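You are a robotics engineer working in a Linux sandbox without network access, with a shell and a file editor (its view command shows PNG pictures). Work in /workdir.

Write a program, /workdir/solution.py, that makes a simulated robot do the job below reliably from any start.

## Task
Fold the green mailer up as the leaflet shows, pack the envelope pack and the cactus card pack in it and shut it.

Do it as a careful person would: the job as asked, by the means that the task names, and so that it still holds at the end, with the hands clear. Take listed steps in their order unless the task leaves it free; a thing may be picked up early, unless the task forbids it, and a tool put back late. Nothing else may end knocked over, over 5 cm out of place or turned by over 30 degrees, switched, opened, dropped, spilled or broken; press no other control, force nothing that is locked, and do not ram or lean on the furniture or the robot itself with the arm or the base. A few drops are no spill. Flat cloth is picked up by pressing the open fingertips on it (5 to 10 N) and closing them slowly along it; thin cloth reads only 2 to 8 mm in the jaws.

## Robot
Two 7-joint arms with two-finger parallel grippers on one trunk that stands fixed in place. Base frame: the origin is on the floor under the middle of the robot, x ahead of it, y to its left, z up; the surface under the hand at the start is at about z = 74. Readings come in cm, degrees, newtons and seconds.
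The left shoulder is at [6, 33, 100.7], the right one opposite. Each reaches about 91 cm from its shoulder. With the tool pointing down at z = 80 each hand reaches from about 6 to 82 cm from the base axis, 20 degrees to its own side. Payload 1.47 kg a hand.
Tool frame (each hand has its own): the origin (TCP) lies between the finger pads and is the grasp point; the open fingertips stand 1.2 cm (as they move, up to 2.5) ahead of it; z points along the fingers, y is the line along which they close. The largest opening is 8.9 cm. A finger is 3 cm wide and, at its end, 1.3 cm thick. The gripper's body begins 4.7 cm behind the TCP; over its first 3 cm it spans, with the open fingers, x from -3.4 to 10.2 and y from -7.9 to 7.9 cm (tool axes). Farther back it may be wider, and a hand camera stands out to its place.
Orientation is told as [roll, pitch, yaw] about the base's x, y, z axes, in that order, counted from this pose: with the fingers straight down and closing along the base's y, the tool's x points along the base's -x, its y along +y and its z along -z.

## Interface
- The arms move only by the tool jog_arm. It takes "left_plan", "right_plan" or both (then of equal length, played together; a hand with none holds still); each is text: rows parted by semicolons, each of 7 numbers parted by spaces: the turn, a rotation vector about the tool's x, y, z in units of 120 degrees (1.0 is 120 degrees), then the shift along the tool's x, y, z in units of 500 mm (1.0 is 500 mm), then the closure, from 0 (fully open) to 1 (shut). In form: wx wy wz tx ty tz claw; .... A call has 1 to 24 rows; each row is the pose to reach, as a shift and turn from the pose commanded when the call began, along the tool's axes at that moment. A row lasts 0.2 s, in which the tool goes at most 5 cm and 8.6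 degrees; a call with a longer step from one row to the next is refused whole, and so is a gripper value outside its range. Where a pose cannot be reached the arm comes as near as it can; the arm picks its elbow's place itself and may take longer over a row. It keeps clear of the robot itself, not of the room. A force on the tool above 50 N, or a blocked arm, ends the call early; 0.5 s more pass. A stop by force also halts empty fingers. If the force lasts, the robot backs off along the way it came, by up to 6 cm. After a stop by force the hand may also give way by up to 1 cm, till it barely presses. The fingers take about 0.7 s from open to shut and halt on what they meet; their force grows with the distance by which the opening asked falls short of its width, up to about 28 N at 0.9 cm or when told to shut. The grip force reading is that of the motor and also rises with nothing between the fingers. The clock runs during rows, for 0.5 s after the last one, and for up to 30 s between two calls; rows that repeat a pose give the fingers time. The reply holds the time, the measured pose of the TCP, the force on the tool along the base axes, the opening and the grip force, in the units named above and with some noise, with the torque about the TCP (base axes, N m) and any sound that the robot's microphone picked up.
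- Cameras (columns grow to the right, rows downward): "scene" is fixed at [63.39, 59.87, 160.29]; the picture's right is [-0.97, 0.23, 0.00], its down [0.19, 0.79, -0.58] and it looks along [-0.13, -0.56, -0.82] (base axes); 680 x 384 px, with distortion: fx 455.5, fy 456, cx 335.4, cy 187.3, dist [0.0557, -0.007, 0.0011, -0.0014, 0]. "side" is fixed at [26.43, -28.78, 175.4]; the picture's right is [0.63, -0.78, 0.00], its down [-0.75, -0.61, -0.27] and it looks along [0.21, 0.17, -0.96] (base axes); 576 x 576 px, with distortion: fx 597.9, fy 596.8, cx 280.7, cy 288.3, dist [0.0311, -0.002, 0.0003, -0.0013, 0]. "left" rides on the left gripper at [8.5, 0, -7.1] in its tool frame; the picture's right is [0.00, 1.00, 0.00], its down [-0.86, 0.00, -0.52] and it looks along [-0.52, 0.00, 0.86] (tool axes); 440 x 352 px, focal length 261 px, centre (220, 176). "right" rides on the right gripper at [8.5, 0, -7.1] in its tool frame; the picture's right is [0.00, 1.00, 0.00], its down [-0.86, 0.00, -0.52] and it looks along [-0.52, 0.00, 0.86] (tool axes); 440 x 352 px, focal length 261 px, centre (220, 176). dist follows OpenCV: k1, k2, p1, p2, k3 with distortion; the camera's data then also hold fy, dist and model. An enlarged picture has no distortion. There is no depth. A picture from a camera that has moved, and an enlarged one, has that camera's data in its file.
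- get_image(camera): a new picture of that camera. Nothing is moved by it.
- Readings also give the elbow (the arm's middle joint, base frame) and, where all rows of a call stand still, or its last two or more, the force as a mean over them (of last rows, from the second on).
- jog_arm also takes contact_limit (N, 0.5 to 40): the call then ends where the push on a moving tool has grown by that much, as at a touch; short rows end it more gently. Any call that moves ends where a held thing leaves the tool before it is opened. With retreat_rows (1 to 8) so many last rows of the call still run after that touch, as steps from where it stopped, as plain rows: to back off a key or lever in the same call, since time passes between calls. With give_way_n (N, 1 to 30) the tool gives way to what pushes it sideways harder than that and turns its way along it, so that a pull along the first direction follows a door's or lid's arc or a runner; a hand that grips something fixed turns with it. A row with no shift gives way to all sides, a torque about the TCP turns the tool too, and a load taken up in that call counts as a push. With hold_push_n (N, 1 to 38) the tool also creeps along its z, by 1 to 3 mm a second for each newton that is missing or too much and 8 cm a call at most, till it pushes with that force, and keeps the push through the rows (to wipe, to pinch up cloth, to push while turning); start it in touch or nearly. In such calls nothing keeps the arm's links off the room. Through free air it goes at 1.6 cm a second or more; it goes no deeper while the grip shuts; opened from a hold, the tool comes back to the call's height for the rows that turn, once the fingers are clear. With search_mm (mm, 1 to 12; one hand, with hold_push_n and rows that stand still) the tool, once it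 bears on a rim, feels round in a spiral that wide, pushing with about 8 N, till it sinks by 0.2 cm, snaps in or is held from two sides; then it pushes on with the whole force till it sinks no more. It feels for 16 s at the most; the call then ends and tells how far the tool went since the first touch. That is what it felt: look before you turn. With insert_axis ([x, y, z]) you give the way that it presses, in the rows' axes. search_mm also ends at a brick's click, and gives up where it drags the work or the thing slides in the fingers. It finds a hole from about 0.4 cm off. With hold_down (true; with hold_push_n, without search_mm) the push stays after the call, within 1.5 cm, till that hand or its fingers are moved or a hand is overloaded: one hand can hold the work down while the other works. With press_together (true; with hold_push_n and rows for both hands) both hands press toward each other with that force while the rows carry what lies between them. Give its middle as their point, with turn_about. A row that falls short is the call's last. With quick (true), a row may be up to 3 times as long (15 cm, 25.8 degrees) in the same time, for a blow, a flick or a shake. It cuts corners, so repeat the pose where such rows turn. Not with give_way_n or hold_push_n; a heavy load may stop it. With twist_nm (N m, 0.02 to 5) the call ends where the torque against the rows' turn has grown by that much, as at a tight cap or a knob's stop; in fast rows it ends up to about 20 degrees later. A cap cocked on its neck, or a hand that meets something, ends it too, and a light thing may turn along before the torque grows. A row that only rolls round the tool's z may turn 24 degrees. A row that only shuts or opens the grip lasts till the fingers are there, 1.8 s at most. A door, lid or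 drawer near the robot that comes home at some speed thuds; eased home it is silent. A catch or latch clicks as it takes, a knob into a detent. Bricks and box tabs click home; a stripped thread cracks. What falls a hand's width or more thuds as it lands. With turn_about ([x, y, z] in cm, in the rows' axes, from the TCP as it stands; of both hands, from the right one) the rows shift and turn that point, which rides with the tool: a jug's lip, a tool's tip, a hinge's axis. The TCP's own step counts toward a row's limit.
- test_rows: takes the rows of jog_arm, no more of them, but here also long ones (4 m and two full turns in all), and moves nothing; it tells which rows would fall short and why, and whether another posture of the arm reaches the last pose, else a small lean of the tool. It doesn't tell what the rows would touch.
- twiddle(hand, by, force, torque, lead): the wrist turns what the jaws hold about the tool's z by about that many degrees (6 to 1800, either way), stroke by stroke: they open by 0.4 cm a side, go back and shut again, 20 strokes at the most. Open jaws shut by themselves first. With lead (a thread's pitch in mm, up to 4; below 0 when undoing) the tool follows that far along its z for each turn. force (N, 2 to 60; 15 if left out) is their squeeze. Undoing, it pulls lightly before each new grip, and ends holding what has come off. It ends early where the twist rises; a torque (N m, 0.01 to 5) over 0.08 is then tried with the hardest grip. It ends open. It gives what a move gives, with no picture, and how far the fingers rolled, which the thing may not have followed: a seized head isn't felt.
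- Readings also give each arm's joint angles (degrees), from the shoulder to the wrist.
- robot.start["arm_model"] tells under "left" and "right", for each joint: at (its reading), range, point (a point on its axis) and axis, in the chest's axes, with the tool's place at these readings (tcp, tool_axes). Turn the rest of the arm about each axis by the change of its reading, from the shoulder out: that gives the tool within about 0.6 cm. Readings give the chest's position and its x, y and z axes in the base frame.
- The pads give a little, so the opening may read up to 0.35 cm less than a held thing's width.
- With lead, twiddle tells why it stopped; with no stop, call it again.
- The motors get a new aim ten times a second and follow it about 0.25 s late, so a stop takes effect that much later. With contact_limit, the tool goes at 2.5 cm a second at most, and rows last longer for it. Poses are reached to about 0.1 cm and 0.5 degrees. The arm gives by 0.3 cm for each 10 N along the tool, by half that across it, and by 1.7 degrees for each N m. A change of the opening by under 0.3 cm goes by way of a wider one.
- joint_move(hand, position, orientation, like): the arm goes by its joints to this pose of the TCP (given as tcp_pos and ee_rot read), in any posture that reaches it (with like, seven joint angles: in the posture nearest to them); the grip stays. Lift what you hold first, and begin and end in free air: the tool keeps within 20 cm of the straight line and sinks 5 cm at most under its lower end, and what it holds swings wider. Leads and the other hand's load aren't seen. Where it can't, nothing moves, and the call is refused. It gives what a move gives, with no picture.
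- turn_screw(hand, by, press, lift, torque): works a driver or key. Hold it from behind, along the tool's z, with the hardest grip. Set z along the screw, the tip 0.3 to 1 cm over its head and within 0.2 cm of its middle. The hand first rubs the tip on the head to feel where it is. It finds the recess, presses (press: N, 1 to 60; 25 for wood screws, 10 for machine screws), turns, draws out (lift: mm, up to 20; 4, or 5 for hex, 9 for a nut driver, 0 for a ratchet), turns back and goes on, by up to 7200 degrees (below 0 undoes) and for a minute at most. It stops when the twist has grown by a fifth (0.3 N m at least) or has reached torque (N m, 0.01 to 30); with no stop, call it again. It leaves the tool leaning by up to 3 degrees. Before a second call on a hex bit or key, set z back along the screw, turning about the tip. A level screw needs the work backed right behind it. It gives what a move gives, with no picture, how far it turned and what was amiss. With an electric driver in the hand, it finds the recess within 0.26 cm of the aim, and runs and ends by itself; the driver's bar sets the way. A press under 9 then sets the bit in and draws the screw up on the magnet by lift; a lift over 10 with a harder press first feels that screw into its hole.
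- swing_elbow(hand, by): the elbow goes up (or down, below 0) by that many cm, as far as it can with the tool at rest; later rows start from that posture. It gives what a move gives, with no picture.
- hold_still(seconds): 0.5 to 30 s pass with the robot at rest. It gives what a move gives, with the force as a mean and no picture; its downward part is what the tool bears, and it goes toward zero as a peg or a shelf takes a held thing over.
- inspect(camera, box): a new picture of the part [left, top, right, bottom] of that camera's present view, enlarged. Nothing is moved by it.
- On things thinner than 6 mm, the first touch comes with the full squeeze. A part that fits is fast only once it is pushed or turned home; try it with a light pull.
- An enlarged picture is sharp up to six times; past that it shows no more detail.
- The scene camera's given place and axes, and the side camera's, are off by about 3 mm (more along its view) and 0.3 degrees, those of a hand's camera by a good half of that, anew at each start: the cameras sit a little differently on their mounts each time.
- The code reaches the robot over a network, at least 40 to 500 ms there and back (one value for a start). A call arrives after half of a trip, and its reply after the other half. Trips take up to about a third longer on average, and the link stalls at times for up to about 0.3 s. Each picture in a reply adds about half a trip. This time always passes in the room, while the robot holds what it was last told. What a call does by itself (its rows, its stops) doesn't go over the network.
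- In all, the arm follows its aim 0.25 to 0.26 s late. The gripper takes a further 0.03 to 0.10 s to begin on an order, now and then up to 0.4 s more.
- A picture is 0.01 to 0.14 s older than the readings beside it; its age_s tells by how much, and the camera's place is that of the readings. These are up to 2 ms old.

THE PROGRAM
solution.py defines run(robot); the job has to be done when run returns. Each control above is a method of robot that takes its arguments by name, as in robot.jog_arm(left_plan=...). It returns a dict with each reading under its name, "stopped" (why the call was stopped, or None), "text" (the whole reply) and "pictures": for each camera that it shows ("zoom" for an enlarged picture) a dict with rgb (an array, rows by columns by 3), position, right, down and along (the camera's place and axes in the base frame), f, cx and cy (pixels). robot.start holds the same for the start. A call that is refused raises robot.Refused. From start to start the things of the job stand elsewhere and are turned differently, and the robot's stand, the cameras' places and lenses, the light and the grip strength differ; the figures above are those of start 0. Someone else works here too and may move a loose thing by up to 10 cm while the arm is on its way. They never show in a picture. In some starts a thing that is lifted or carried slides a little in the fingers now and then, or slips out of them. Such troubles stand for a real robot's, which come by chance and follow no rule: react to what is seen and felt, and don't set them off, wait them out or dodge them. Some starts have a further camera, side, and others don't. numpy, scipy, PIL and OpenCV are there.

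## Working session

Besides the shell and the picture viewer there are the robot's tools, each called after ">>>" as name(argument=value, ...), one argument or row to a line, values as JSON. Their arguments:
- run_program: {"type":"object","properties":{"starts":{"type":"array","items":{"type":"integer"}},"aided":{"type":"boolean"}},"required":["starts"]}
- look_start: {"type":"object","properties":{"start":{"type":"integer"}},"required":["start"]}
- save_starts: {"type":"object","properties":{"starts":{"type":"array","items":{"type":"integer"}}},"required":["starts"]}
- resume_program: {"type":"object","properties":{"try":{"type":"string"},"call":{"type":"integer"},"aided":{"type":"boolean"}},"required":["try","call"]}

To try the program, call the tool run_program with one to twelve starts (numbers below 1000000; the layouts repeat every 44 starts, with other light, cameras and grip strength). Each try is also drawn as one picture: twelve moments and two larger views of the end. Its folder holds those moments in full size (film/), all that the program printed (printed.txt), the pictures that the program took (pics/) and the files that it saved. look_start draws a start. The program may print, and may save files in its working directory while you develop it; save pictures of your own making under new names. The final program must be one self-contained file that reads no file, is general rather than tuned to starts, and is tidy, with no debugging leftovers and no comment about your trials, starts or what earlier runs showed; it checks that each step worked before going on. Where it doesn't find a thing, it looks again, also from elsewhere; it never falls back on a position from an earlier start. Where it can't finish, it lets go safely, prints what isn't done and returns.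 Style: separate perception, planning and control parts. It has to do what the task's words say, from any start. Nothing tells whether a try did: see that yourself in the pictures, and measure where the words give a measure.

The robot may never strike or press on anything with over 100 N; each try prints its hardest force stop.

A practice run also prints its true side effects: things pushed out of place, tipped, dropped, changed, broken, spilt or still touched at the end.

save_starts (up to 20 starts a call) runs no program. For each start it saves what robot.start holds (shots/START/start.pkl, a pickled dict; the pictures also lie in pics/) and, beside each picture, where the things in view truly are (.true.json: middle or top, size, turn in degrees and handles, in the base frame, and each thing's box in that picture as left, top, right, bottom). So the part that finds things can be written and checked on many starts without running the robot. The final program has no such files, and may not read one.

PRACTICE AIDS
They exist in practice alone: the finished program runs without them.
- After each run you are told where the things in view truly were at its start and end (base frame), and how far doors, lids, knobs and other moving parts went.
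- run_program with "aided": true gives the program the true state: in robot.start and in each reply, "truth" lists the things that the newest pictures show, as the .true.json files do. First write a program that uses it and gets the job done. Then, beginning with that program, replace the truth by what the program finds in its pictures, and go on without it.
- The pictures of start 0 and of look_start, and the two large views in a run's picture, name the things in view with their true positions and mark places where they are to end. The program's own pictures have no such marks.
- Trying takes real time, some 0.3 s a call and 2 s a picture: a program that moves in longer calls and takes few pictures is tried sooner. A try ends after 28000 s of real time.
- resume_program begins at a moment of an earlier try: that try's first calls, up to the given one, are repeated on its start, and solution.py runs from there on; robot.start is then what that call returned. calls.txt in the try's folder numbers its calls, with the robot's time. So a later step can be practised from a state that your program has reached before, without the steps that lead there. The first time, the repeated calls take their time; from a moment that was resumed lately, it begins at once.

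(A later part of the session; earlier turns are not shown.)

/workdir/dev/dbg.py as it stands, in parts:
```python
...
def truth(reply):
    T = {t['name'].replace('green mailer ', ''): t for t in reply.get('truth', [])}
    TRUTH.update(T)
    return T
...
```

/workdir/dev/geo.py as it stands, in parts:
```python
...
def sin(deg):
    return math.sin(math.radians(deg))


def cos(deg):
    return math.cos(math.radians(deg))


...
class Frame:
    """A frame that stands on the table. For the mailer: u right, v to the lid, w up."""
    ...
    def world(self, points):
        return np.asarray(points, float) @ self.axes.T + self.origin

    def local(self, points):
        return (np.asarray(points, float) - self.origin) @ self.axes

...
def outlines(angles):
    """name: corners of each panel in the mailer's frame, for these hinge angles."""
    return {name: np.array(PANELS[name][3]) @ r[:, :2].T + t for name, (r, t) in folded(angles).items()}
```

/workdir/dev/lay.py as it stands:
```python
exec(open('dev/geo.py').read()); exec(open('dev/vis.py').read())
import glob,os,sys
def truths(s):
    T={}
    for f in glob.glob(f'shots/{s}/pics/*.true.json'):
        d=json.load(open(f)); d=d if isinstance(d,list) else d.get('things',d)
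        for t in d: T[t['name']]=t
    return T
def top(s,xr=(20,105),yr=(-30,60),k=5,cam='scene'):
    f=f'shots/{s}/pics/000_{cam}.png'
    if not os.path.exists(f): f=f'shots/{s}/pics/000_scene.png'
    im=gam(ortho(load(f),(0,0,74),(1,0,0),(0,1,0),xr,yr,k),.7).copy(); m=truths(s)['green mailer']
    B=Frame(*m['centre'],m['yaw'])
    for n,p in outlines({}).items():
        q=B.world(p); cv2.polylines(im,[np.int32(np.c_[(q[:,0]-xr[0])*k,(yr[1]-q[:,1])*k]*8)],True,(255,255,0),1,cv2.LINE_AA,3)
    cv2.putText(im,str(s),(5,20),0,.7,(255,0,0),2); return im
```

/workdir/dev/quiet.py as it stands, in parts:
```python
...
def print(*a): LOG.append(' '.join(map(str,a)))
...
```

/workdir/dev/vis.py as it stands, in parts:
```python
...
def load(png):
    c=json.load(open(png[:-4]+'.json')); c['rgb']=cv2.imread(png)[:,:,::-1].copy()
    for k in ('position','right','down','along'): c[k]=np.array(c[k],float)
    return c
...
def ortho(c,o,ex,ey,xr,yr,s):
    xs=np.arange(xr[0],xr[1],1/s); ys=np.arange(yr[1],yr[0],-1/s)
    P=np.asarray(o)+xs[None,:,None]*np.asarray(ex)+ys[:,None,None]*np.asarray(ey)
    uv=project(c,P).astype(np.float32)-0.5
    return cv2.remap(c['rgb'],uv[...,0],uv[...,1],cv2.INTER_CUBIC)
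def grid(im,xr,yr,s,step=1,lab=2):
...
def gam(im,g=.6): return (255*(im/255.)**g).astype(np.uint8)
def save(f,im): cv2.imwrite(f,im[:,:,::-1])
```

>>> run_program(
  starts=[0,1,2,3,4,5,7,8,12,14],
  aided=true,
)

```text
start 0: the program ran to its end; ended at 12 s after 9 calls; force stops 0; side effects: none; picture: runs/044_start0/film.png
truly, at the start (base frame, cm): green mailer middle [51.8, 8.9, 74.2], turned 4.0 degrees; envelope pack middle [59.1, -14.4, 74.8], turned 133.0 degrees; green mailer inside top [51.8, 9.3, 74.3], turned 4.0 degrees; cactus card pack middle [39.2, -22.9, 74.9], turned 137.0 degrees; green mailer left back ear middle [39.8, 16.7, 74.1], turned to 0.1 degrees (shut 90.0, open 0.0); green mailer left outer wall middle [39.8, 7.9, 74.1], turned to 0.3 degrees (shut 90.0, open 0.0); green mailer back wall middle [51.1, 17.7, 74.2], turned to -0.1 degrees (shut 90.0, open 0.0); green mailer left wall top middle [36.5, 7.7, 74.1], turned to 0.1 degrees (shut 90.0, open 0.0); green mailer left inner wall middle [33.4, 7.4, 74.1], turned to 0.1 degrees (shut 90.0, open 0.0); green mailer left lid wing middle [40.0, 25.8, 74.1], turned to 0.3 degrees (shut 90.0, open 0.0); green mailer left front ear middle [41.1, -0.7, 74.1], turned to 0.1 degrees (shut 90.0, open 0.0); green mailer lid middle [50.5, 26.4, 74.2], turned to -0.0 degrees (shut 90.0, open 0.0); green mailer front wall middle [52.5, 0.1, 74.2], turned to 0.0 degrees (shut 90.0, open 0.0); green mailer right back ear middle [62.6, 18.4, 74.2], turned to -0.0 degrees (shut 90.0, open 0.0); green mailer right outer wall middle [63.9, 9.8, 74.3], turned to 0.7 degrees (shut 90.0, open 0.0); green mailer right lid wing middle [60.9, 27.4, 74.2], turned to -0.0 degrees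 (shut 90.0, open 0.0)
truly, at the end (base frame, cm): green mailer middle [51.8, 8.9, 74.2], turned 4.0 degrees; envelope pack middle [59.1, -14.4, 74.8], turned 133.0 degrees; green mailer inside top [51.8, 9.3, 74.3], turned 4.0 degrees; cactus card pack middle [39.2, -22.9, 74.9], turned 137.0 degrees; mailer leaflet middle [78.6, -15.2, 87.3], turned -86.0 degrees; green mailer lid middle [50.5, 26.4, 74.2], turned to -0.0 degrees (shut 90.0, open 0.0); green mailer right lid wing middle [60.9, 27.4, 74.2], turned to -0.0 degrees (shut 90.0, open 0.0)
truly, parts that move: green mailer left back ear turns from 90 (shut) to 0 (open) degrees: 0.1 at the start, 0.1 to 0.1 on the way, 0.1 at the end; green mailer left outer wall turns from 90 (shut) to 0 (open) degrees: 0.3 at the start, 0.3 to 0.3 on the way, 0.3 at the end; green mailer back wall turns from 90 (shut) to 0 (open) degrees: -0.1 at the start, -0.1 to -0.1 on the way, -0.1 at the end; green mailer left wall top turns from 90 (shut) to 0 (open) degrees: 0.1 at the start, 0.1 to 0.1 on the way, 0.1 at the end; green mailer left inner wall turns from 90 (shut) to 0 (open) degrees: 0.1 at the start, 0.1 to 0.1 on the way, 0.1 at the end; green mailer left lid wing turns from 90 (shut) to 0 (open) degrees: 0.3 at the start, 0.3 to 0.3 on the way, 0.3 at the end; green mailer left front ear turns from 90 (shut) to 0 (open) degrees: 0.1 at the start, 0.1 to 0.1 on the way, 0.1 at the end; green mailer lid turns from 90 (shut) to 0 (open) degrees: -0 at the start, -0 to -0 on the way, -0 at the end
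right 10.2 [27.8, -12.9, -2.0, 106.2, -16.0, 59.0, 30.6]

start 1: the program ran to its end; ended at 13 s after 9 calls; force stops 0; side effects: none; picture: runs/044_start1/film.png
truly, at the start (base frame, cm): green mailer middle [53.9, 11.4, 74.2], turned -116.0 degrees; envelope pack middle [64.4, -21.3, 74.8], turned 106.0 degrees; green mailer inside top [54.3, 11.2, 74.3], turned -116.0 degrees; cactus card pack middle [43.5, -22.8, 74.9], turned -164.0 degrees; green mailer front wall middle [46.0, 15.2, 74.2], turned to 0.0 degrees (shut 90.0, open 0.0); green mailer left front ear middle [51.0, 25.4, 74.3], turned to -0.0 degrees (shut 90.0, open 0.0); green mailer right front ear middle [41.1, 4.8, 74.1], turned to 0.4 degrees (shut 90.0, open 0.0); green mailer left outer wall middle [59.2, 22.3, 74.3], turned to -0.1 degrees (shut 90.0, open 0.0); green mailer right outer wall middle [48.7, 0.5, 74.1], turned to 0.5 degrees (shut 90.0, open 0.0); green mailer left wall top middle [60.6, 25.2, 74.3], turned to -0.0 degrees (shut 90.0, open 0.0); green mailer right inner wall middle [45.9, -5.3, 74.1], turned to 0.0 degrees (shut 90.0, open 0.0); green mailer right wall top middle [47.3, -2.5, 74.1], turned to 0.0 degrees (shut 90.0, open 0.0); green mailer left inner wall middle [61.9, 28.0, 74.3], turned to -0.0 degrees (shut 90.0, open 0.0); green mailer back wall middle [61.9, 7.5, 74.2], turned to 0.2 degrees (shut 90.0, open 0.0); green mailer left back ear middle [66.7, 17.9, 74.3], turned to 0.0 degrees (shut 90.0, open 0.0); green mailer right back ear middle [56.8, -2.7, 74.1], turned to 0.5 degrees (shut 90.0, open 0.0)
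truly, at the end (base frame, cm): green mailer middle [53.9, 11.4, 74.2], turned -116.0 degrees; envelope pack middle [64.4, -21.3, 74.8], turned 106.0 degrees; green mailer inside top [54.3, 11.2, 74.3], turned -116.0 degrees; cactus card pack middle [43.5, -22.8, 74.9], turned -164.0 degrees; green mailer left front ear middle [51.0, 25.4, 74.3], turned to -0.0 degrees (shut 90.0, open 0.0); green mailer left outer wall middle [59.2, 22.3, 74.3], turned to -0.1 degrees (shut 90.0, open 0.0); green mailer left wall top middle [60.6, 25.2, 74.3], turned to -0.0 degrees (shut 90.0, open 0.0); green mailer left inner wall middle [61.9, 28.0, 74.3], turned to -0.0 degrees (shut 90.0, open 0.0)
truly, parts that move: green mailer front wall turns from 90 (shut) to 0 (open) degrees: 0 at the start, 0 to 0 on the way, 0 at the end; green mailer left front ear turns from 90 (shut) to 0 (open) degrees: -0 at the start, -0 to -0 on the way, -0 at the end; green mailer right front ear turns from 90 (shut) to 0 (open) degrees: 0.4 at the start, 0.4 to 0.4 on the way, 0.4 at the end; green mailer left outer wall turns from 90 (shut) to 0 (open) degrees: -0.1 at the start, -0.1 to -0.1 on the way, -0.1 at the end; green mailer right outer wall turns from 90 (shut) to 0 (open) degrees: 0.5 at the start, 0.5 to 0.5 on the way, 0.5 at the end; green mailer left wall top turns from 90 (shut) to 0 (open) degrees: -0 at the start, -0 to -0 on the way, -0 at the end; green mailer right inner wall turns from 90 (shut) to 0 (open) degrees: 0 at the start, 0 to 0 on the way, 0 at the end; green mailer right wall top turns from 90 (shut) to 0 (open) degrees: 0 at the start, 0 to 0 on the way, 0 at the end
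right 10.5 [25.8, -13.0, -0.4, 106.4, -15.2, 58.7, 30.0]

start 2: the program ran to its end; ended at 13 s after 9 calls; force stops 0; side effects: none; picture: runs/044_start2/film.png
truly, at the start (base frame, cm): green mailer middle [43.6, 23.2, 74.1], turned -62.0 degrees; envelope pack middle [56.8, -2.8, 74.8], turned -124.0 degrees; green mailer inside top [43.9, 23.3, 74.2], turned -62.0 degrees; cactus card pack middle [42.1, -8.2, 74.9], turned -73.0 degrees; green mailer left outer wall middle [37.8, 33.8, 74.1], turned to -0.0 degrees (shut 90.0, open 0.0); green mailer front wall middle [35.8, 19.0, 74.1], turned to 0.0 degrees (shut 90.0, open 0.0); green mailer right inner wall middle [52.4, 6.9, 74.1], turned to 0.0 degrees (shut 90.0, open 0.0); green mailer back wall middle [51.4, 27.4, 74.1], turned to -0.0 degrees (shut 90.0, open 0.0); green mailer left front ear middle [30.5, 29.1, 74.1], turned to -0.0 degrees (shut 90.0, open 0.0); green mailer right front ear middle [41.4, 9.0, 74.1], turned to -0.0 degrees (shut 90.0, open 0.0); green mailer left wall top middle [36.3, 36.6, 74.1], turned to 0.0 degrees (shut 90.0, open 0.0); green mailer left back ear middle [45.8, 37.3, 74.1], turned to 0.0 degrees (shut 90.0, open 0.0); green mailer right wall top middle [50.9, 9.7, 74.1], turned to 0.0 degrees (shut 90.0, open 0.0); green mailer left inner wall middle [34.8, 39.4, 74.1], turned to 0.0 degrees (shut 90.0, open 0.0); green mailer right outer wall middle [49.3, 12.5, 74.1], turned to -0.0 degrees (shut 90.0, open 0.0); green mailer right back ear middle [56.7, 17.2, 74.1], turned to 0.0 degrees (shut 90.0, open 0.0)
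truly, at the end (base frame, cm): green mailer middle [43.6, 23.2, 74.1], turned -62.0 degrees; envelope pack middle [56.8, -2.8, 74.8], turned -124.0 degrees; green mailer inside top [43.9, 23.3, 74.2], turned -62.0 degrees; cactus card pack middle [42.1, -8.2, 74.9], turned -73.0 degrees; mailer leaflet middle [78.0, -10.6, 87.3], turned -94.0 degrees; green mailer back wall middle [51.4, 27.4, 74.1], turned to -0.0 degrees (shut 90.0, open 0.0)
truly, parts that move: green mailer left outer wall turns from 90 (shut) to 0 (open) degrees: -0 at the start, -0 to -0 on the way, -0 at the end; green mailer front wall turns from 90 (shut) to 0 (open) degrees: 0 at the start, 0 to 0 on the way, 0 at the end; green mailer right inner wall turns from 90 (shut) to 0 (open) degrees: 0 at the start, 0 to 0 on the way, 0 at the end; green mailer back wall turns from 90 (shut) to 0 (open) degrees: -0 at the start, -0 to -0 on the way, -0 at the end; green mailer left front ear turns from 90 (shut) to 0 (open) degrees: -0 at the start, -0 to -0 on the way, -0 at the end; green mailer right front ear turns from 90 (shut) to 0 (open) degrees: -0 at the start, -0 to -0 on the way, -0 at the end; green mailer left wall top turns from 90 (shut) to 0 (open) degrees: 0 at the start, 0 to 0 on the way, 0 at the end; green mailer left back ear turns from 90 (shut) to 0 (open) degrees: 0 at the start, 0 to 0 on the way, 0 at the end
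right 10.4 [21.5, -13.1, 3.3, 106.5, -14.0, 58.4, 29.2]

start 3: the program ran to its end; ended at 10 s after 9 calls; force stops 0; side effects: none; picture: runs/044_start3/film.png
truly, at the start (base frame, cm): green mailer middle [60.2, 31.1, 74.2], turned -116.0 degrees; envelope pack middle [47.6, -1.7, 74.8], turned 79.0 degrees; green mailer inside top [60.5, 30.9, 74.3], turned -116.0 degrees; cactus card pack middle [57.2, -13.8, 74.9], turned -152.0 degrees; green mailer front wall middle [52.2, 34.9, 74.2], turned to 0.1 degrees (shut 90.0, open 0.0); green mailer right inner wall middle [52.1, 14.4, 74.1], turned to 0.1 degrees (shut 90.0, open 0.0); green mailer left front ear middle [57.4, 45.1, 74.3], turned to -0.0 degrees (shut 90.0, open 0.0); green mailer right front ear middle [47.4, 24.6, 74.1], turned to 0.7 degrees (shut 90.0, open 0.0); green mailer right wall top middle [53.5, 17.3, 74.1], turned to 0.2 degrees (shut 90.0, open 0.0); green mailer left outer wall middle [65.5, 41.9, 74.2], turned to -1.2 degrees (shut 90.0, open 0.0); green mailer right outer wall middle [54.9, 20.2, 74.1], turned to 0.5 degrees (shut 90.0, open 0.0); green mailer right back ear middle [63.0, 17.0, 74.1], turned to 0.6 degrees (shut 90.0, open 0.0); green mailer left wall top middle [66.9, 44.8, 74.2], turned to -0.2 degrees (shut 90.0, open 0.0); green mailer left inner wall middle [68.3, 47.7, 74.2], turned to -0.0 degrees (shut 90.0, open 0.0); mailer leaflet middle [82.3, -6.9, 87.3], turned -98.0 degrees; green mailer back wall middle [68.1, 27.2, 74.2], turned to -0.0 degrees (shut 90.0, open 0.0)
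truly, at the end (base frame, cm): green mailer middle [60.6, 31.4, 74.2], turned -117.0 degrees; envelope pack middle [47.6, -1.7, 74.8], turned 79.0 degrees; green mailer inside top [61.0, 31.2, 74.3], turned -117.0 degrees; cactus card pack middle [57.2, -13.8, 74.9], turned -152.0 degrees; green mailer right outer wall middle [55.1, 20.7, 74.1], turned to 0.5 degrees (shut 90.0, open 0.0); green mailer right front ear middle [47.7, 25.2, 74.1], turned to 0.6 degrees (shut 90.0, open 0.0)
truly, parts that move: green mailer front wall turns from 90 (shut) to 0 (open) degrees: 0.1 at the start, 0.1 to 0.1 on the way, 0.1 at the end; green mailer right inner wall turns from 90 (shut) to 0 (open) degrees: 0.1 at the start, 0.1 to 0.1 on the way, 0.1 at the end; green mailer left front ear turns from 90 (shut) to 0 (open) degrees: -0 at the start, -0 to -0 on the way, -0 at the end; green mailer right front ear turns from 90 (shut) to 0 (open) degrees: 0.7 at the start, 0.7 to 0.7 on the way, 0.7 at the end; green mailer right wall top turns from 90 (shut) to 0 (open) degrees: 0.2 at the start, 0.2 to 0.2 on the way, 0.2 at the end; green mailer left outer wall turns from 90 (shut) to 0 (open) degrees: -1.2 at the start, -1.2 to -1.2 on the way, -1.2 at the end; green mailer right outer wall turns from 90 (shut) to 0 (open) degrees: 0.5 at the start, 0.5 to 0.5 on the way, 0.5 at the end; green mailer right back ear turns from 90 (shut) to 0 (open) degrees: 0.6 at the start, 0.6 to 0.6 on the way, 0.6 at the end
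right 9.3 [24.2, -12.8, 1.1, 106.1, -14.9, 59.0, 29.9]

start 4: the program ran to its end; ended at 12 s after 9 calls; force stops 0; side effects: none; picture: runs/044_start4/film.png
truly, at the start (base frame, cm): green mailer middle [52.6, 8.0, 74.2], turned -119.0 degrees; envelope pack middle [54.9, -24.9, 74.8], turned -127.0 degrees; green mailer inside top [53.0, 7.8, 74.3], turned -119.0 degrees; cactus card pack middle [33.4, -19.6, 74.9], turned 130.0 degrees; mailer leaflet middle [73.4, -16.8, 87.3], turned -91.0 degrees; green mailer front wall middle [44.9, 12.2, 74.1], turned to 0.0 degrees (shut 90.0, open 0.0); green mailer right front ear middle [39.5, 2.1, 74.1], turned to -0.0 degrees (shut 90.0, open 0.0); green mailer left front ear middle [50.5, 22.2, 74.1], turned to -0.0 degrees (shut 90.0, open 0.0); green mailer right outer wall middle [46.8, -2.6, 74.2], turned to -0.0 degrees (shut 90.0, open 0.0); green mailer left outer wall middle [58.4, 18.6, 74.2], turned to -0.0 degrees (shut 90.0, open 0.0); green mailer right wall top middle [45.3, -5.5, 74.2], turned to -0.0 degrees (shut 90.0, open 0.0); green mailer back wall middle [60.4, 3.7, 74.3], turned to -0.0 degrees (shut 90.0, open 0.0); green mailer left wall top middle [60.0, 21.4, 74.2], turned to -0.0 degrees (shut 90.0, open 0.0); green mailer right inner wall middle [43.7, -8.3, 74.2], turned to -0.0 degrees (shut 90.0, open 0.0); green mailer right back ear middle [54.8, -6.2, 74.3], turned to -0.0 degrees (shut 90.0, open 0.0); green mailer right lid wing middle [63.2, -9.8, 74.3], turned to 0.5 degrees (shut 90.0, open 0.0)
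truly, at the end (base frame, cm): green mailer middle [52.6, 8.0, 74.2], turned -119.0 degrees; envelope pack middle [54.9, -24.9, 74.8], turned -127.0 degrees; green mailer inside top [53.0, 7.8, 74.3], turned -119.0 degrees; cactus card pack middle [33.4, -19.6, 74.9], turned 130.0 degrees; mailer leaflet middle [73.4, -16.8, 87.3], turned -91.0 degrees; green mailer left front ear middle [50.5, 22.2, 74.1], turned to -0.0 degrees (shut 90.0, open 0.0); green mailer left wall top middle [60.0, 21.4, 74.2], turned to -0.0 degrees (shut 90.0, open 0.0); green mailer left inner wall middle [61.5, 24.2, 74.2], turned to -0.0 degrees (shut 90.0, open 0.0); green mailer left outer wall middle [58.4, 18.6, 74.2], turned to -0.0 degrees (shut 90.0, open 0.0)
truly, parts that move: green mailer front wall turns from 90 (shut) to 0 (open) degrees: 0 at the start, 0 to 0 on the way, 0 at the end; green mailer right front ear turns from 90 (shut) to 0 (open) degrees: -0 at the start, -0 to -0 on the way, -0 at the end; green mailer left front ear turns from 90 (shut) to 0 (open) degrees: -0 at the start, -0 to -0 on the way, -0 at the end; green mailer right outer wall turns from 90 (shut) to 0 (open) degrees: -0 at the start, -0 to -0 on the way, -0 at the end; green mailer left outer wall turns from 90 (shut) to 0 (open) degrees: -0 at the start, -0 to -0 on the way, -0 at the end; green mailer right wall top turns from 90 (shut) to 0 (open) degrees: -0 at the start, -0 to -0 on the way, -0 at the end; green mailer back wall turns from 90 (shut) to 0 (open) degrees: -0 at the start, -0 to -0 on the way, -0 at the end; green mailer left wall top turns from 90 (shut) to 0 (open) degrees: -0 at the start, -0 to -0 on the way, -0 at the end
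right 10.3 [27.8, -12.8, -2.1, 105.9, -15.6, 59.3, 30.3]

start 5: the program ran to its end; ended at 10 s after 9 calls; force stops 0; side effects: none; picture: runs/044_start5/film.png
truly, at the start (base frame, cm): green mailer middle [58.9, 26.1, 74.2], turned -134.0 degrees; envelope pack middle [62.0, -6.3, 74.8], turned -111.0 degrees; green mailer inside top [59.2, 25.8, 74.3], turned -134.0 degrees; cactus card pack middle [48.4, -17.4, 74.9], turned -145.0 degrees; green mailer front wall middle [52.5, 32.1, 74.2], turned to 0.0 degrees (shut 90.0, open 0.0); green mailer left front ear middle [60.5, 40.3, 74.2], turned to -0.0 degrees (shut 90.0, open 0.0); green mailer left outer wall middle [67.2, 34.8, 74.3], turned to -0.0 degrees (shut 90.0, open 0.0); green mailer right front ear middle [44.7, 23.8, 74.1], turned to 0.3 degrees (shut 90.0, open 0.0); green mailer left wall top middle [69.5, 37.2, 74.3], turned to -0.0 degrees (shut 90.0, open 0.0); green mailer left inner wall middle [71.7, 39.5, 74.3], turned to -0.0 degrees (shut 90.0, open 0.0); green mailer right outer wall middle [50.6, 17.3, 74.1], turned to 0.2 degrees (shut 90.0, open 0.0); green mailer back wall middle [65.3, 20.0, 74.2], turned to 0.2 degrees (shut 90.0, open 0.0); green mailer left back ear middle [73.1, 28.4, 74.3], turned to -0.0 degrees (shut 90.0, open 0.0); green mailer right wall top middle [48.3, 15.0, 74.1], turned to 0.0 degrees (shut 90.0, open 0.0); green mailer right back ear middle [57.3, 11.8, 74.2], turned to -0.0 degrees (shut 90.0, open 0.0); green mailer right inner wall middle [46.2, 12.7, 74.1], turned to 0.0 degrees (shut 90.0, open 0.0)
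truly, at the end (base frame, cm): green mailer middle [58.9, 26.1, 74.2], turned -134.0 degrees; envelope pack middle [62.0, -6.3, 74.8], turned -111.0 degrees; green mailer inside top [59.2, 25.8, 74.3], turned -134.0 degrees; cactus card pack middle [48.4, -17.4, 74.9], turned -145.0 degrees; green mailer front wall middle [52.5, 32.1, 74.2], turned to 0.0 degrees (shut 90.0, open 0.0)
truly, parts that move: green mailer front wall turns from 90 (shut) to 0 (open) degrees: 0 at the start, 0 to 0 on the way, 0 at the end; green mailer left front ear turns from 90 (shut) to 0 (open) degrees: -0 at the start, -0 to -0 on the way, -0 at the end; green mailer left outer wall turns from 90 (shut) to 0 (open) degrees: -0 at the start, -0 to -0 on the way, -0 at the end; green mailer right front ear turns from 90 (shut) to 0 (open) degrees: 0.3 at the start, 0.3 to 0.3 on the way, 0.3 at the end; green mailer left wall top turns from 90 (shut) to 0 (open) degrees: -0 at the start, -0 to -0 on the way, -0 at the end; green mailer left inner wall turns from 90 (shut) to 0 (open) degrees: -0 at the start, -0 to -0 on the way, -0 at the end; green mailer right outer wall turns from 90 (shut) to 0 (open) degrees: 0.2 at the start, 0.2 to 0.2 on the way, 0.2 at the end; green mailer back wall turns from 90 (shut) to 0 (open) degrees: 0.2 at the start, 0.2 to 0.2 on the way, 0.2 at the end
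right 9.2 [21.7, -12.8, 3.2, 106.0, -13.9, 59.0, 29.3]

start 7: the program ran to its end; ended at 11 s after 9 calls; force stops 0; side effects: none; picture: runs/044_start7/film.png
truly, at the start (base frame, cm): green mailer middle [63.8, 27.3, 74.1], turned 164.0 degrees; envelope pack middle [60.3, -19.0, 74.8], turned 129.0 degrees; green mailer inside top [63.7, 26.9, 74.2], turned 164.0 degrees; cactus card pack middle [45.8, -23.1, 74.9], turned -59.0 degrees; green mailer right back ear middle [50.5, 22.0, 74.1], turned to 0.0 degrees (shut 90.0, open 0.0); green mailer right inner wall middle [46.0, 32.3, 74.1], turned to 0.0 degrees (shut 90.0, open 0.0); green mailer right wall top middle [49.1, 31.4, 74.1], turned to 0.0 degrees (shut 90.0, open 0.0); green mailer right outer wall middle [52.2, 30.6, 74.1], turned to -0.0 degrees (shut 90.0, open 0.0); green mailer right lid wing middle [48.9, 13.0, 74.1], turned to 0.0 degrees (shut 90.0, open 0.0); green mailer tuck flap middle [56.7, 2.2, 74.1], turned to -0.0 degrees (shut 90.0, open 0.0); green mailer back wall middle [61.4, 18.7, 74.1], turned to -0.0 degrees (shut 90.0, open 0.0); green mailer right front ear middle [55.2, 38.7, 74.1], turned to -0.0 degrees (shut 90.0, open 0.0); green mailer lid middle [59.0, 10.3, 74.1], turned to -0.0 degrees (shut 90.0, open 0.0); green mailer front wall middle [66.2, 35.7, 74.1], turned to 0.0 degrees (shut 90.0, open 0.0)
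truly, at the end (base frame, cm): green mailer middle [63.8, 27.3, 74.1], turned 164.0 degrees; envelope pack middle [60.3, -19.0, 74.8], turned 129.0 degrees; green mailer inside top [63.7, 26.9, 74.2], turned 164.0 degrees; cactus card pack middle [45.8, -23.1, 74.9], turned -59.0 degrees; green mailer right back ear middle [50.5, 22.0, 74.1], turned to 0.0 degrees (shut 90.0, open 0.0); green mailer right outer wall middle [52.2, 30.6, 74.1], turned to -0.0 degrees (shut 90.0, open 0.0)
truly, parts that move: green mailer right back ear turns from 90 (shut) to 0 (open) degrees: 0 at the start, 0 to 0 on the way, 0 at the end; green mailer right inner wall turns from 90 (shut) to 0 (open) degrees: 0 at the start, 0 to 0 on the way, 0 at the end; green mailer right wall top turns from 90 (shut) to 0 (open) degrees: 0 at the start, 0 to 0 on the way, 0 at the end; green mailer right outer wall turns from 90 (shut) to 0 (open) degrees: -0 at the start, -0 to -0 on the way, -0 at the end; green mailer right lid wing turns from 90 (shut) to 0 (open) degrees: 0 at the start, 0 to 0 on the way, 0 at the end; green mailer tuck flap turns from 90 (shut) to 0 (open) degrees: -0 at the start, -0 to -0 on the way, -0 at the end; green mailer back wall turns from 90 (shut) to 0 (open) degrees: -0 at the start, -0 to -0 on the way, -0 at the end; green mailer right front ear turns from 90 (shut) to 0 (open) degrees: -0 at the start, -0 to -0 on the way, -0 at the end
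right 9.9 [27.5, -13.1, -1.7, 106.5, -16.1, 58.7, 30.7]

start 8: the program ran to its end; ended at 9 s after 9 calls; force stops 0; side effects: none; picture: runs/044_start8/film.png
truly, at the start (base frame, cm): green mailer middle [62.2, 20.2, 74.1], turned -79.0 degrees; envelope pack middle [70.1, -18.9, 74.8], turned -143.0 degrees; green mailer inside top [62.6, 20.3, 74.2], turned -79.0 degrees; cactus card pack middle [57.6, -24.2, 74.9], turned -114.0 degrees; green mailer front wall middle [53.5, 18.6, 74.1], turned to 0.0 degrees (shut 90.0, open 0.0); green mailer left front ear middle [51.5, 29.8, 74.1], turned to -0.0 degrees (shut 90.0, open 0.0); tea towel middle [60.5, -54.8, 74.1]; green mailer right front ear middle [55.8, 7.4, 74.1], turned to -0.0 degrees (shut 90.0, open 0.0); green mailer left outer wall middle [59.9, 32.1, 74.1], turned to -0.0 degrees (shut 90.0, open 0.0); green mailer left wall top middle [59.3, 35.3, 74.1], turned to 0.0 degrees (shut 90.0, open 0.0); green mailer left inner wall middle [58.7, 38.4, 74.1], turned to 0.0 degrees (shut 90.0, open 0.0); green mailer right outer wall middle [64.4, 8.3, 74.1], turned to -0.0 degrees (shut 90.0, open 0.0); green mailer right wall top middle [65.0, 5.1, 74.1], turned to 0.0 degrees (shut 90.0, open 0.0); green mailer back wall middle [70.9, 21.9, 74.1], turned to -0.0 degrees (shut 90.0, open 0.0); green mailer left back ear middle [68.6, 33.1, 74.1], turned to 0.0 degrees (shut 90.0, open 0.0); green mailer right inner wall middle [65.6, 2.0, 74.1], turned to 0.0 degrees (shut 90.0, open 0.0)
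truly, at the end (base frame, cm): green mailer middle [62.2, 20.2, 74.1], turned -79.0 degrees; envelope pack middle [70.1, -18.9, 74.8], turned -143.0 degrees; green mailer inside top [62.6, 20.3, 74.2], turned -79.0 degrees; cactus card pack middle [57.6, -24.2, 74.9], turned -114.0 degrees; green mailer left front ear middle [51.5, 29.8, 74.1], turned to -0.0 degrees (shut 90.0, open 0.0); green mailer front wall middle [53.5, 18.6, 74.1], turned to 0.0 degrees (shut 90.0, open 0.0)
truly, parts that move: green mailer front wall turns from 90 (shut) to 0 (open) degrees: 0 at the start, 0 to 0 on the way, 0 at the end; green mailer left front ear turns from 90 (shut) to 0 (open) degrees: -0 at the start, -0 to -0 on the way, -0 at the end; green mailer right front ear turns from 90 (shut) to 0 (open) degrees: -0 at the start, -0 to -0 on the way, -0 at the end; green mailer left outer wall turns from 90 (shut) to 0 (open) degrees: -0 at the start, -0 to -0 on the way, -0 at the end; green mailer left wall top turns from 90 (shut) to 0 (open) degrees: 0 at the start, 0 to 0 on the way, 0 at the end; green mailer left inner wall turns from 90 (shut) to 0 (open) degrees: 0 at the start, 0 to 0 on the way, 0 at the end; green mailer right outer wall turns from 90 (shut) to 0 (open) degrees: -0 at the start, -0 to -0 on the way, -0 at the end; green mailer right wall top turns from 90 (shut) to 0 (open) degrees: 0 at the start, 0 to 0 on the way, 0 at the end
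right 8.7 [21.9, -13.0, 2.9, 106.3, -14.0, 58.7, 29.0]

start 12: the program ran to its end; ended at 10 s after 9 calls; force stops 0; side effects: none; picture: runs/044_start12/film.png
truly, at the start (base frame, cm): green mailer middle [57.0, 29.0, 74.2], turned -119.0 degrees; envelope pack middle [63.5, -4.6, 74.8], turned -167.0 degrees; green mailer inside top [57.3, 28.8, 74.3], turned -119.0 degrees; cactus card pack middle [60.5, -16.9, 74.9], turned 134.0 degrees; green mailer front wall middle [49.2, 33.3, 74.2], turned to -0.0 degrees (shut 90.0, open 0.0); green mailer right front ear middle [43.8, 23.2, 74.1], turned to 0.3 degrees (shut 90.0, open 0.0); green mailer left front ear middle [54.8, 43.2, 74.4], turned to -0.0 degrees (shut 90.0, open 0.0); green mailer right outer wall middle [51.1, 18.4, 74.1], turned to 0.7 degrees (shut 90.0, open 0.0); green mailer right wall top middle [49.6, 15.6, 74.1], turned to -0.0 degrees (shut 90.0, open 0.0); green mailer right inner wall middle [48.1, 12.8, 74.1], turned to -0.0 degrees (shut 90.0, open 0.0); green mailer left outer wall middle [62.8, 39.6, 74.3], turned to -0.1 degrees (shut 90.0, open 0.0); green mailer left wall top middle [64.3, 42.5, 74.4], turned to -0.0 degrees (shut 90.0, open 0.0); green mailer back wall middle [64.7, 24.8, 74.2], turned to 0.1 degrees (shut 90.0, open 0.0); green mailer right back ear middle [59.1, 14.8, 74.1], turned to 1.0 degrees (shut 90.0, open 0.0); green mailer left inner wall middle [65.8, 45.3, 74.4], turned to -0.0 degrees (shut 90.0, open 0.0); green mailer left back ear middle [70.1, 34.9, 74.3], turned to -0.0 degrees (shut 90.0, open 0.0)
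truly, at the end (base frame, cm): green mailer middle [57.0, 29.0, 74.2], turned -119.0 degrees; envelope pack middle [63.5, -4.6, 74.8], turned -167.0 degrees; green mailer inside top [57.3, 28.8, 74.3], turned -119.0 degrees; cactus card pack middle [60.5, -16.9, 74.9], turned 134.0 degrees
truly, parts that move: green mailer front wall turns from 90 (shut) to 0 (open) degrees: -0 at the start, -0 to -0 on the way, -0 at the end; green mailer right front ear turns from 90 (shut) to 0 (open) degrees: 0.3 at the start, 0.3 to 0.3 on the way, 0.3 at the end; green mailer left front ear turns from 90 (shut) to 0 (open) degrees: -0 at the start, -0 to -0 on the way, -0 at the end; green mailer right outer wall turns from 90 (shut) to 0 (open) degrees: 0.7 at the start, 0.7 to 0.7 on the way, 0.7 at the end; green mailer right wall top turns from 90 (shut) to 0 (open) degrees: -0 at the start, -0 to -0 on the way, -0 at the end; green mailer right inner wall turns from 90 (shut) to 0 (open) degrees: -0 at the start, -0 to -0 on the way, -0 at the end; green mailer left outer wall turns from 90 (shut) to 0 (open) degrees: -0.1 at the start, -0.1 to -0.1 on the way, -0.1 at the end; green mailer left wall top turns from 90 (shut) to 0 (open) degrees: -0 at the start, -0 to -0 on the way, -0 at the end
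right 9.9 [20.7, -13.0, 4.0, 106.4, -13.8, 58.5, 29.3]

start 14: the program ran to its end; ended at 10 s after 9 calls; force stops 0; side effects: none; picture: runs/044_start14/film.png
truly, at the start (base frame, cm): green mailer middle [49.9, 33.8, 74.2], turned -6.0 degrees; envelope pack middle [57.4, 2.7, 74.8], turned -12.0 degrees; green mailer inside top [49.9, 34.2, 74.3], turned -6.0 degrees; cactus card pack middle [41.2, -7.0, 74.9], turned -114.0 degrees; green mailer left wall top middle [34.7, 35.5, 74.1], turned to 0.0 degrees (shut 90.0, open 0.0); green mailer left outer wall middle [37.9, 35.1, 74.1], turned to 0.2 degrees (shut 90.0, open 0.0); green mailer left inner wall middle [31.5, 35.8, 74.1], turned to 0.0 degrees (shut 90.0, open 0.0); green mailer left back ear middle [39.5, 43.7, 74.1], turned to -0.0 degrees (shut 90.0, open 0.0); green mailer left front ear middle [37.6, 26.4, 74.1], turned to 0.1 degrees (shut 90.0, open 0.0); green mailer front wall middle [48.9, 25.0, 74.1], turned to 0.0 degrees (shut 90.0, open 0.0); mailer leaflet middle [77.0, 8.9, 87.3], turned -88.0 degrees; green mailer back wall middle [50.9, 42.6, 74.2], turned to -0.3 degrees (shut 90.0, open 0.0); green mailer left lid wing middle [41.4, 52.6, 74.1], turned to 0.2 degrees (shut 90.0, open 0.0); green mailer right front ear middle [60.3, 23.9, 74.2], turned to -0.0 degrees (shut 90.0, open 0.0); green mailer lid middle [51.8, 51.3, 74.1], turned to -0.1 degrees (shut 90.0, open 0.0); green mailer right outer wall middle [61.9, 32.5, 74.3], turned to 0.9 degrees (shut 90.0, open 0.0)
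truly, at the end (base frame, cm): green mailer middle [49.9, 33.8, 74.2], turned -6.0 degrees; envelope pack middle [57.4, 2.7, 74.8], turned -12.0 degrees; green mailer inside top [49.9, 34.2, 74.3], turned -6.0 degrees; cactus card pack middle [41.2, -7.0, 74.9], turned -114.0 degrees; green mailer front wall middle [48.9, 25.0, 74.1], turned to 0.0 degrees (shut 90.0, open 0.0); green mailer right front ear middle [60.3, 23.9, 74.2], turned to -0.0 degrees (shut 90.0, open 0.0)
truly, parts that move: green mailer left wall top turns from 90 (shut) to 0 (open) degrees: 0 at the start, 0 to 0 on the way, 0 at the end; green mailer left outer wall turns from 90 (shut) to 0 (open) degrees: 0.2 at the start, 0.2 to 0.2 on the way, 0.2 at the end; green mailer left inner wall turns from 90 (shut) to 0 (open) degrees: 0 at the start, 0 to 0 on the way, 0 at the end; green mailer left back ear turns from 90 (shut) to 0 (open) degrees: -0 at the start, -0 to -0 on the way, -0 at the end; green mailer left front ear turns from 90 (shut) to 0 (open) degrees: 0.1 at the start, 0.1 to 0.1 on the way, 0.1 at the end; green mailer front wall turns from 90 (shut) to 0 (open) degrees: 0 at the start, 0 to 0 on the way, 0 at the end; green mailer back wall turns from 90 (shut) to 0 (open) degrees: -0.3 at the start, -0.3 to -0.3 on the way, -0.3 at the end; green mailer left lid wing turns from 90 (shut) to 0 (open) degrees: 0.2 at the start, 0.2 to 0.2 on the way, 0.2 at the end
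right 9.1 [21.1, -13.2, 3.6, 106.6, -13.8, 58.2, 28.9]
```

```bash
cd /workdir; cat runs/044_start0/log.txt runs/044_start8/log.txt; ls runs/044_start0/pics; python3 - <<'E'
from PIL import Image
import glob
ds=sorted(glob.glob('runs/044*'))
im=Image.new('RGB',(5*300,4*240))
for k,d in enumerate(ds):
  for j,h in enumerate(('left','right')): im.paste(Image.open(sorted(glob.glob(d+f'/pics/*_{h}.png'))[-1]).resize((300,240),Image.LANCZOS),(300*(k%5),240*(j+2*(k//5))))
im.save('v/a.png')
E
```

```text
left 5.0 [11.8, -19.1, 0.0, 112.5, -7.4, 56.4, 14.4]
right 10.2 [27.8, -12.9, -2.0, 106.2, -16.0, 59.0, 30.6]
left 4.9 [9.9, -19.3, 1.5, 112.7, -6.7, 56.0, 13.5]
right 8.7 [21.9, -13.0, 2.9, 106.3, -14.0, 58.7, 29.0]
000_left.json
000_left.png
000_right.json
000_right.png
000_scene.json
000_scene.png
000_side.json
000_side.png
007_left.json
007_left.png
008_right.json
008_right.png
009_right.json
009_right.png
010_zoom.json
010_zoom.png
011_zoom.json
011_zoom.png
```

View /workdir/v/a.png

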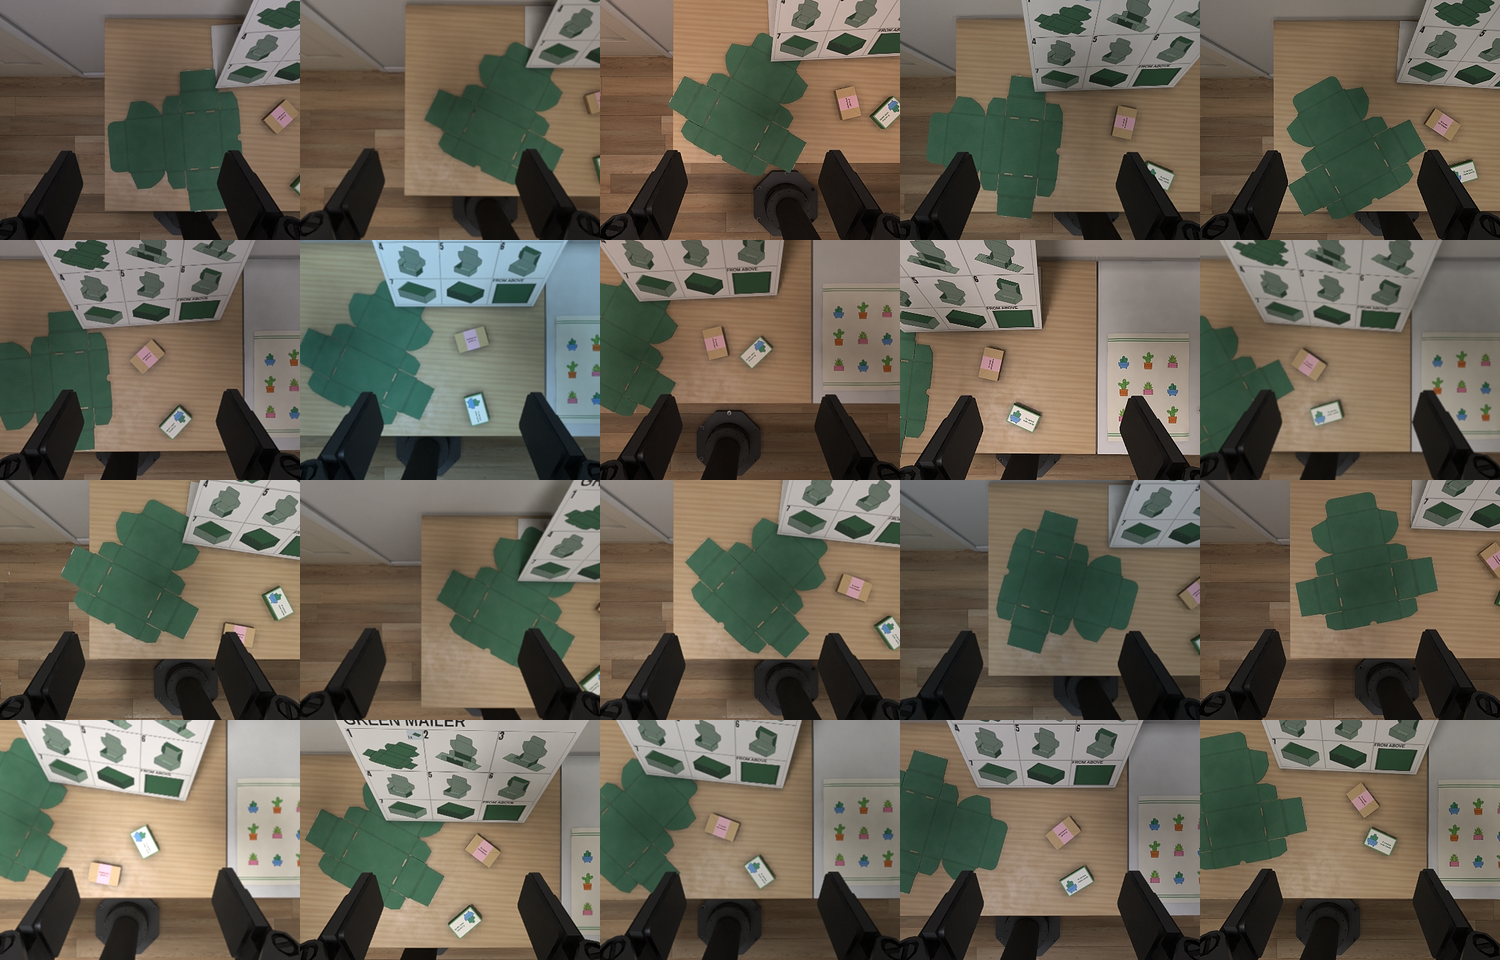

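```bash
cd /workdir
cat > /tmp/a.py <<'E'
import sys; sys.path.insert(0,'dev')
from lay import *
ims=[]
for s in (0,1,2,3,4,5,7,8,12,14):
    T=json.load(open(f'runs/044_start{s}/truth.json')); l=T.get('mailer leaflet'); m=T['green mailer']
    if not l: print(s,'no leaflet'); continue
    S=Frame(*l['centre'][:2],74,l['yaw']); B=Frame(*m['centre'][:2],74,m['yaw'])
    P=np.vstack([np.linspace(p[i],p[(i+1)%len(p)],40) for p in outlines({}).values() for i in range(len(p))]); Q=S.local(B.world(P))[:,:2]-(-21,-9.65)
    out=[]
    for a in (-20,0,20,45,90):
        d=np.array([sin(a),cos(a)]); D=0
        while ((Q-D*d)>0).all(1).any(): D+=.1
        out.append(round(D,1))
    print(s,l['centre'],l['yaw'],out)
    if s in (0,2,4,14):
        c=load(f'runs/044_start{s}/pics/007_left.png'); xr,yr=(-32,2),(-16,16)
        im=grid(gam(ortho(c,S.origin,S.axes[:,0],S.axes[:,1],xr,yr,10),.7),xr,yr,10,2,4); ims.append(im)
save('v/a.png',np.hstack(ims))
E
python3 /tmp/a.py
```

```text
0 [78.6, -15.2, 87.3] -86.0 [6.5, 6.1, 1.9, 1.0, 0.8]
1 no leaflet
2 [78.0, -10.6, 87.3] -94.0 [0, 0, 0, 0, 0]
3 [82.3, -6.9, 87.3] -98.0 [10.2, 8.5, 6.7, 3.3, 3.5]
4 [73.4, -16.8, 87.3] -91.0 [17.9, 16.8, 17.0, 17.7, 18.4]Traceback (most recent call last):
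  File "/tmp/a.py", line 16, in <module>
    c=load(f'runs/044_start{s}/pics/007_left.png'); xr,yr=(-32,2),(-16,16)
  File "<string>", line 3, in load
FileNotFoundError: [Errno 2] No such file or directory: 'runs/044_start4/pics/007_left.json'
```

View /workdir/v/a.png

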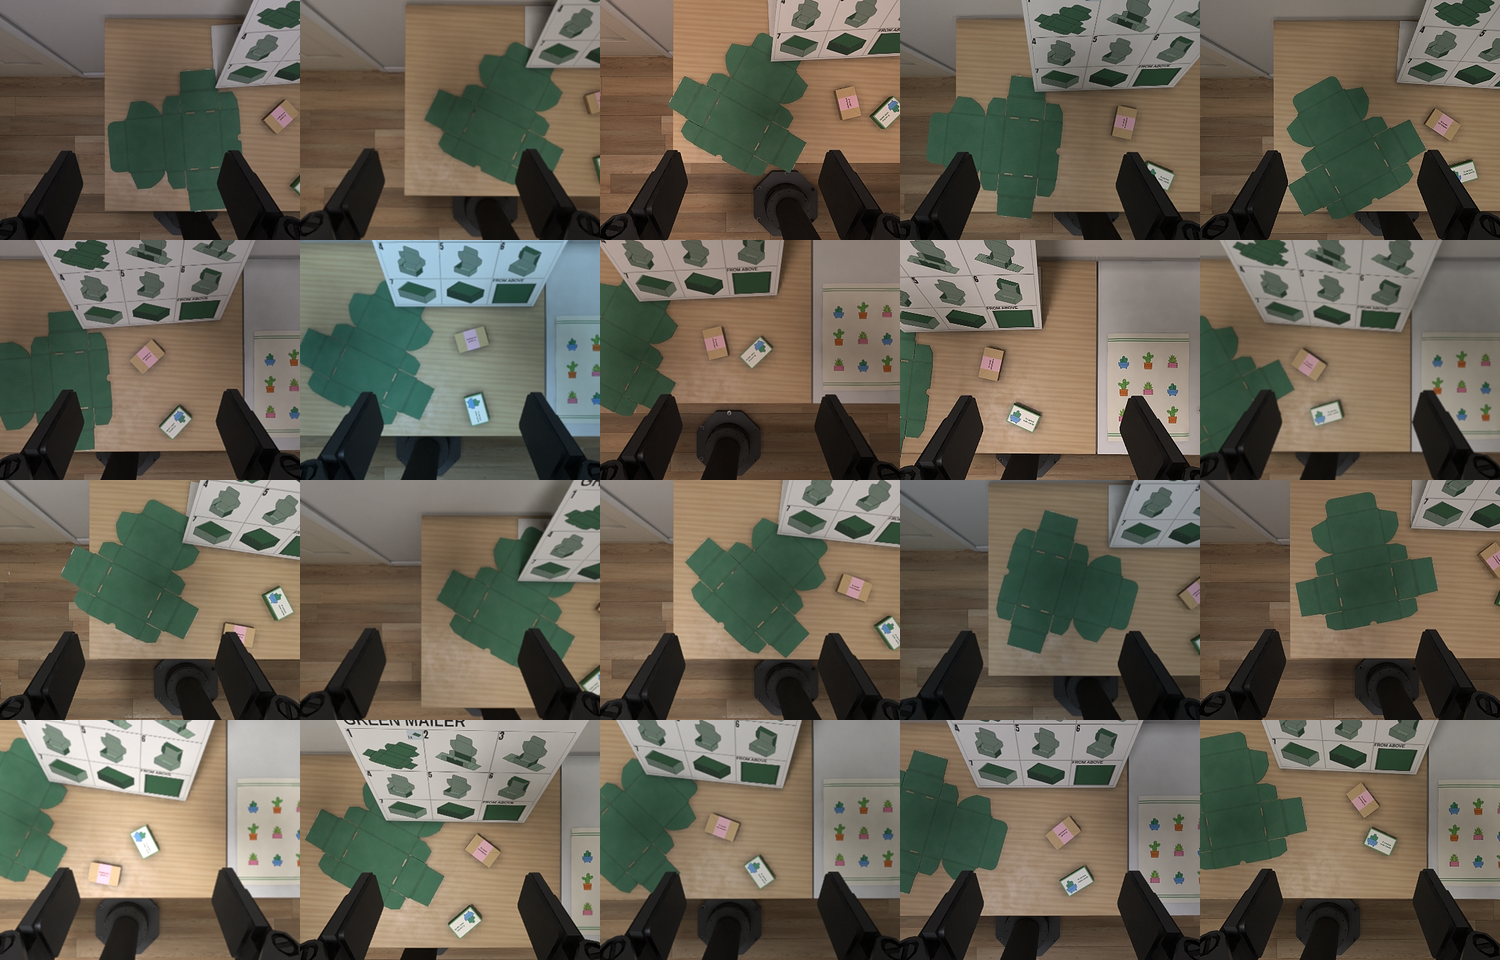

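```bash
cd /workdir; sed -i "s#c=load(f'runs/044_start{s}/pics/007_left.png')#c=load(sorted(glob.glob(f'runs/044_start{s}/pics/*_left.png'))[-1])#" /tmp/a.py; python3 /tmp/a.py
```

```text
0 [78.6, -15.2, 87.3] -86.0 [6.5, 6.1, 1.9, 1.0, 0.8]
1 no leaflet
2 [78.0, -10.6, 87.3] -94.0 [0, 0, 0, 0, 0]
3 [82.3, -6.9, 87.3] -98.0 [10.2, 8.5, 6.7, 3.3, 3.5]
4 [73.4, -16.8, 87.3] -91.0 [17.9, 16.8, 17.0, 17.7, 18.4]
5 no leaflet
7 no leaflet
8 no leaflet
12 no leaflet
14 [77.0, 8.9, 87.3] -88.0 [5.1, 4.5, 4.6, 4.9, 3.5]
```

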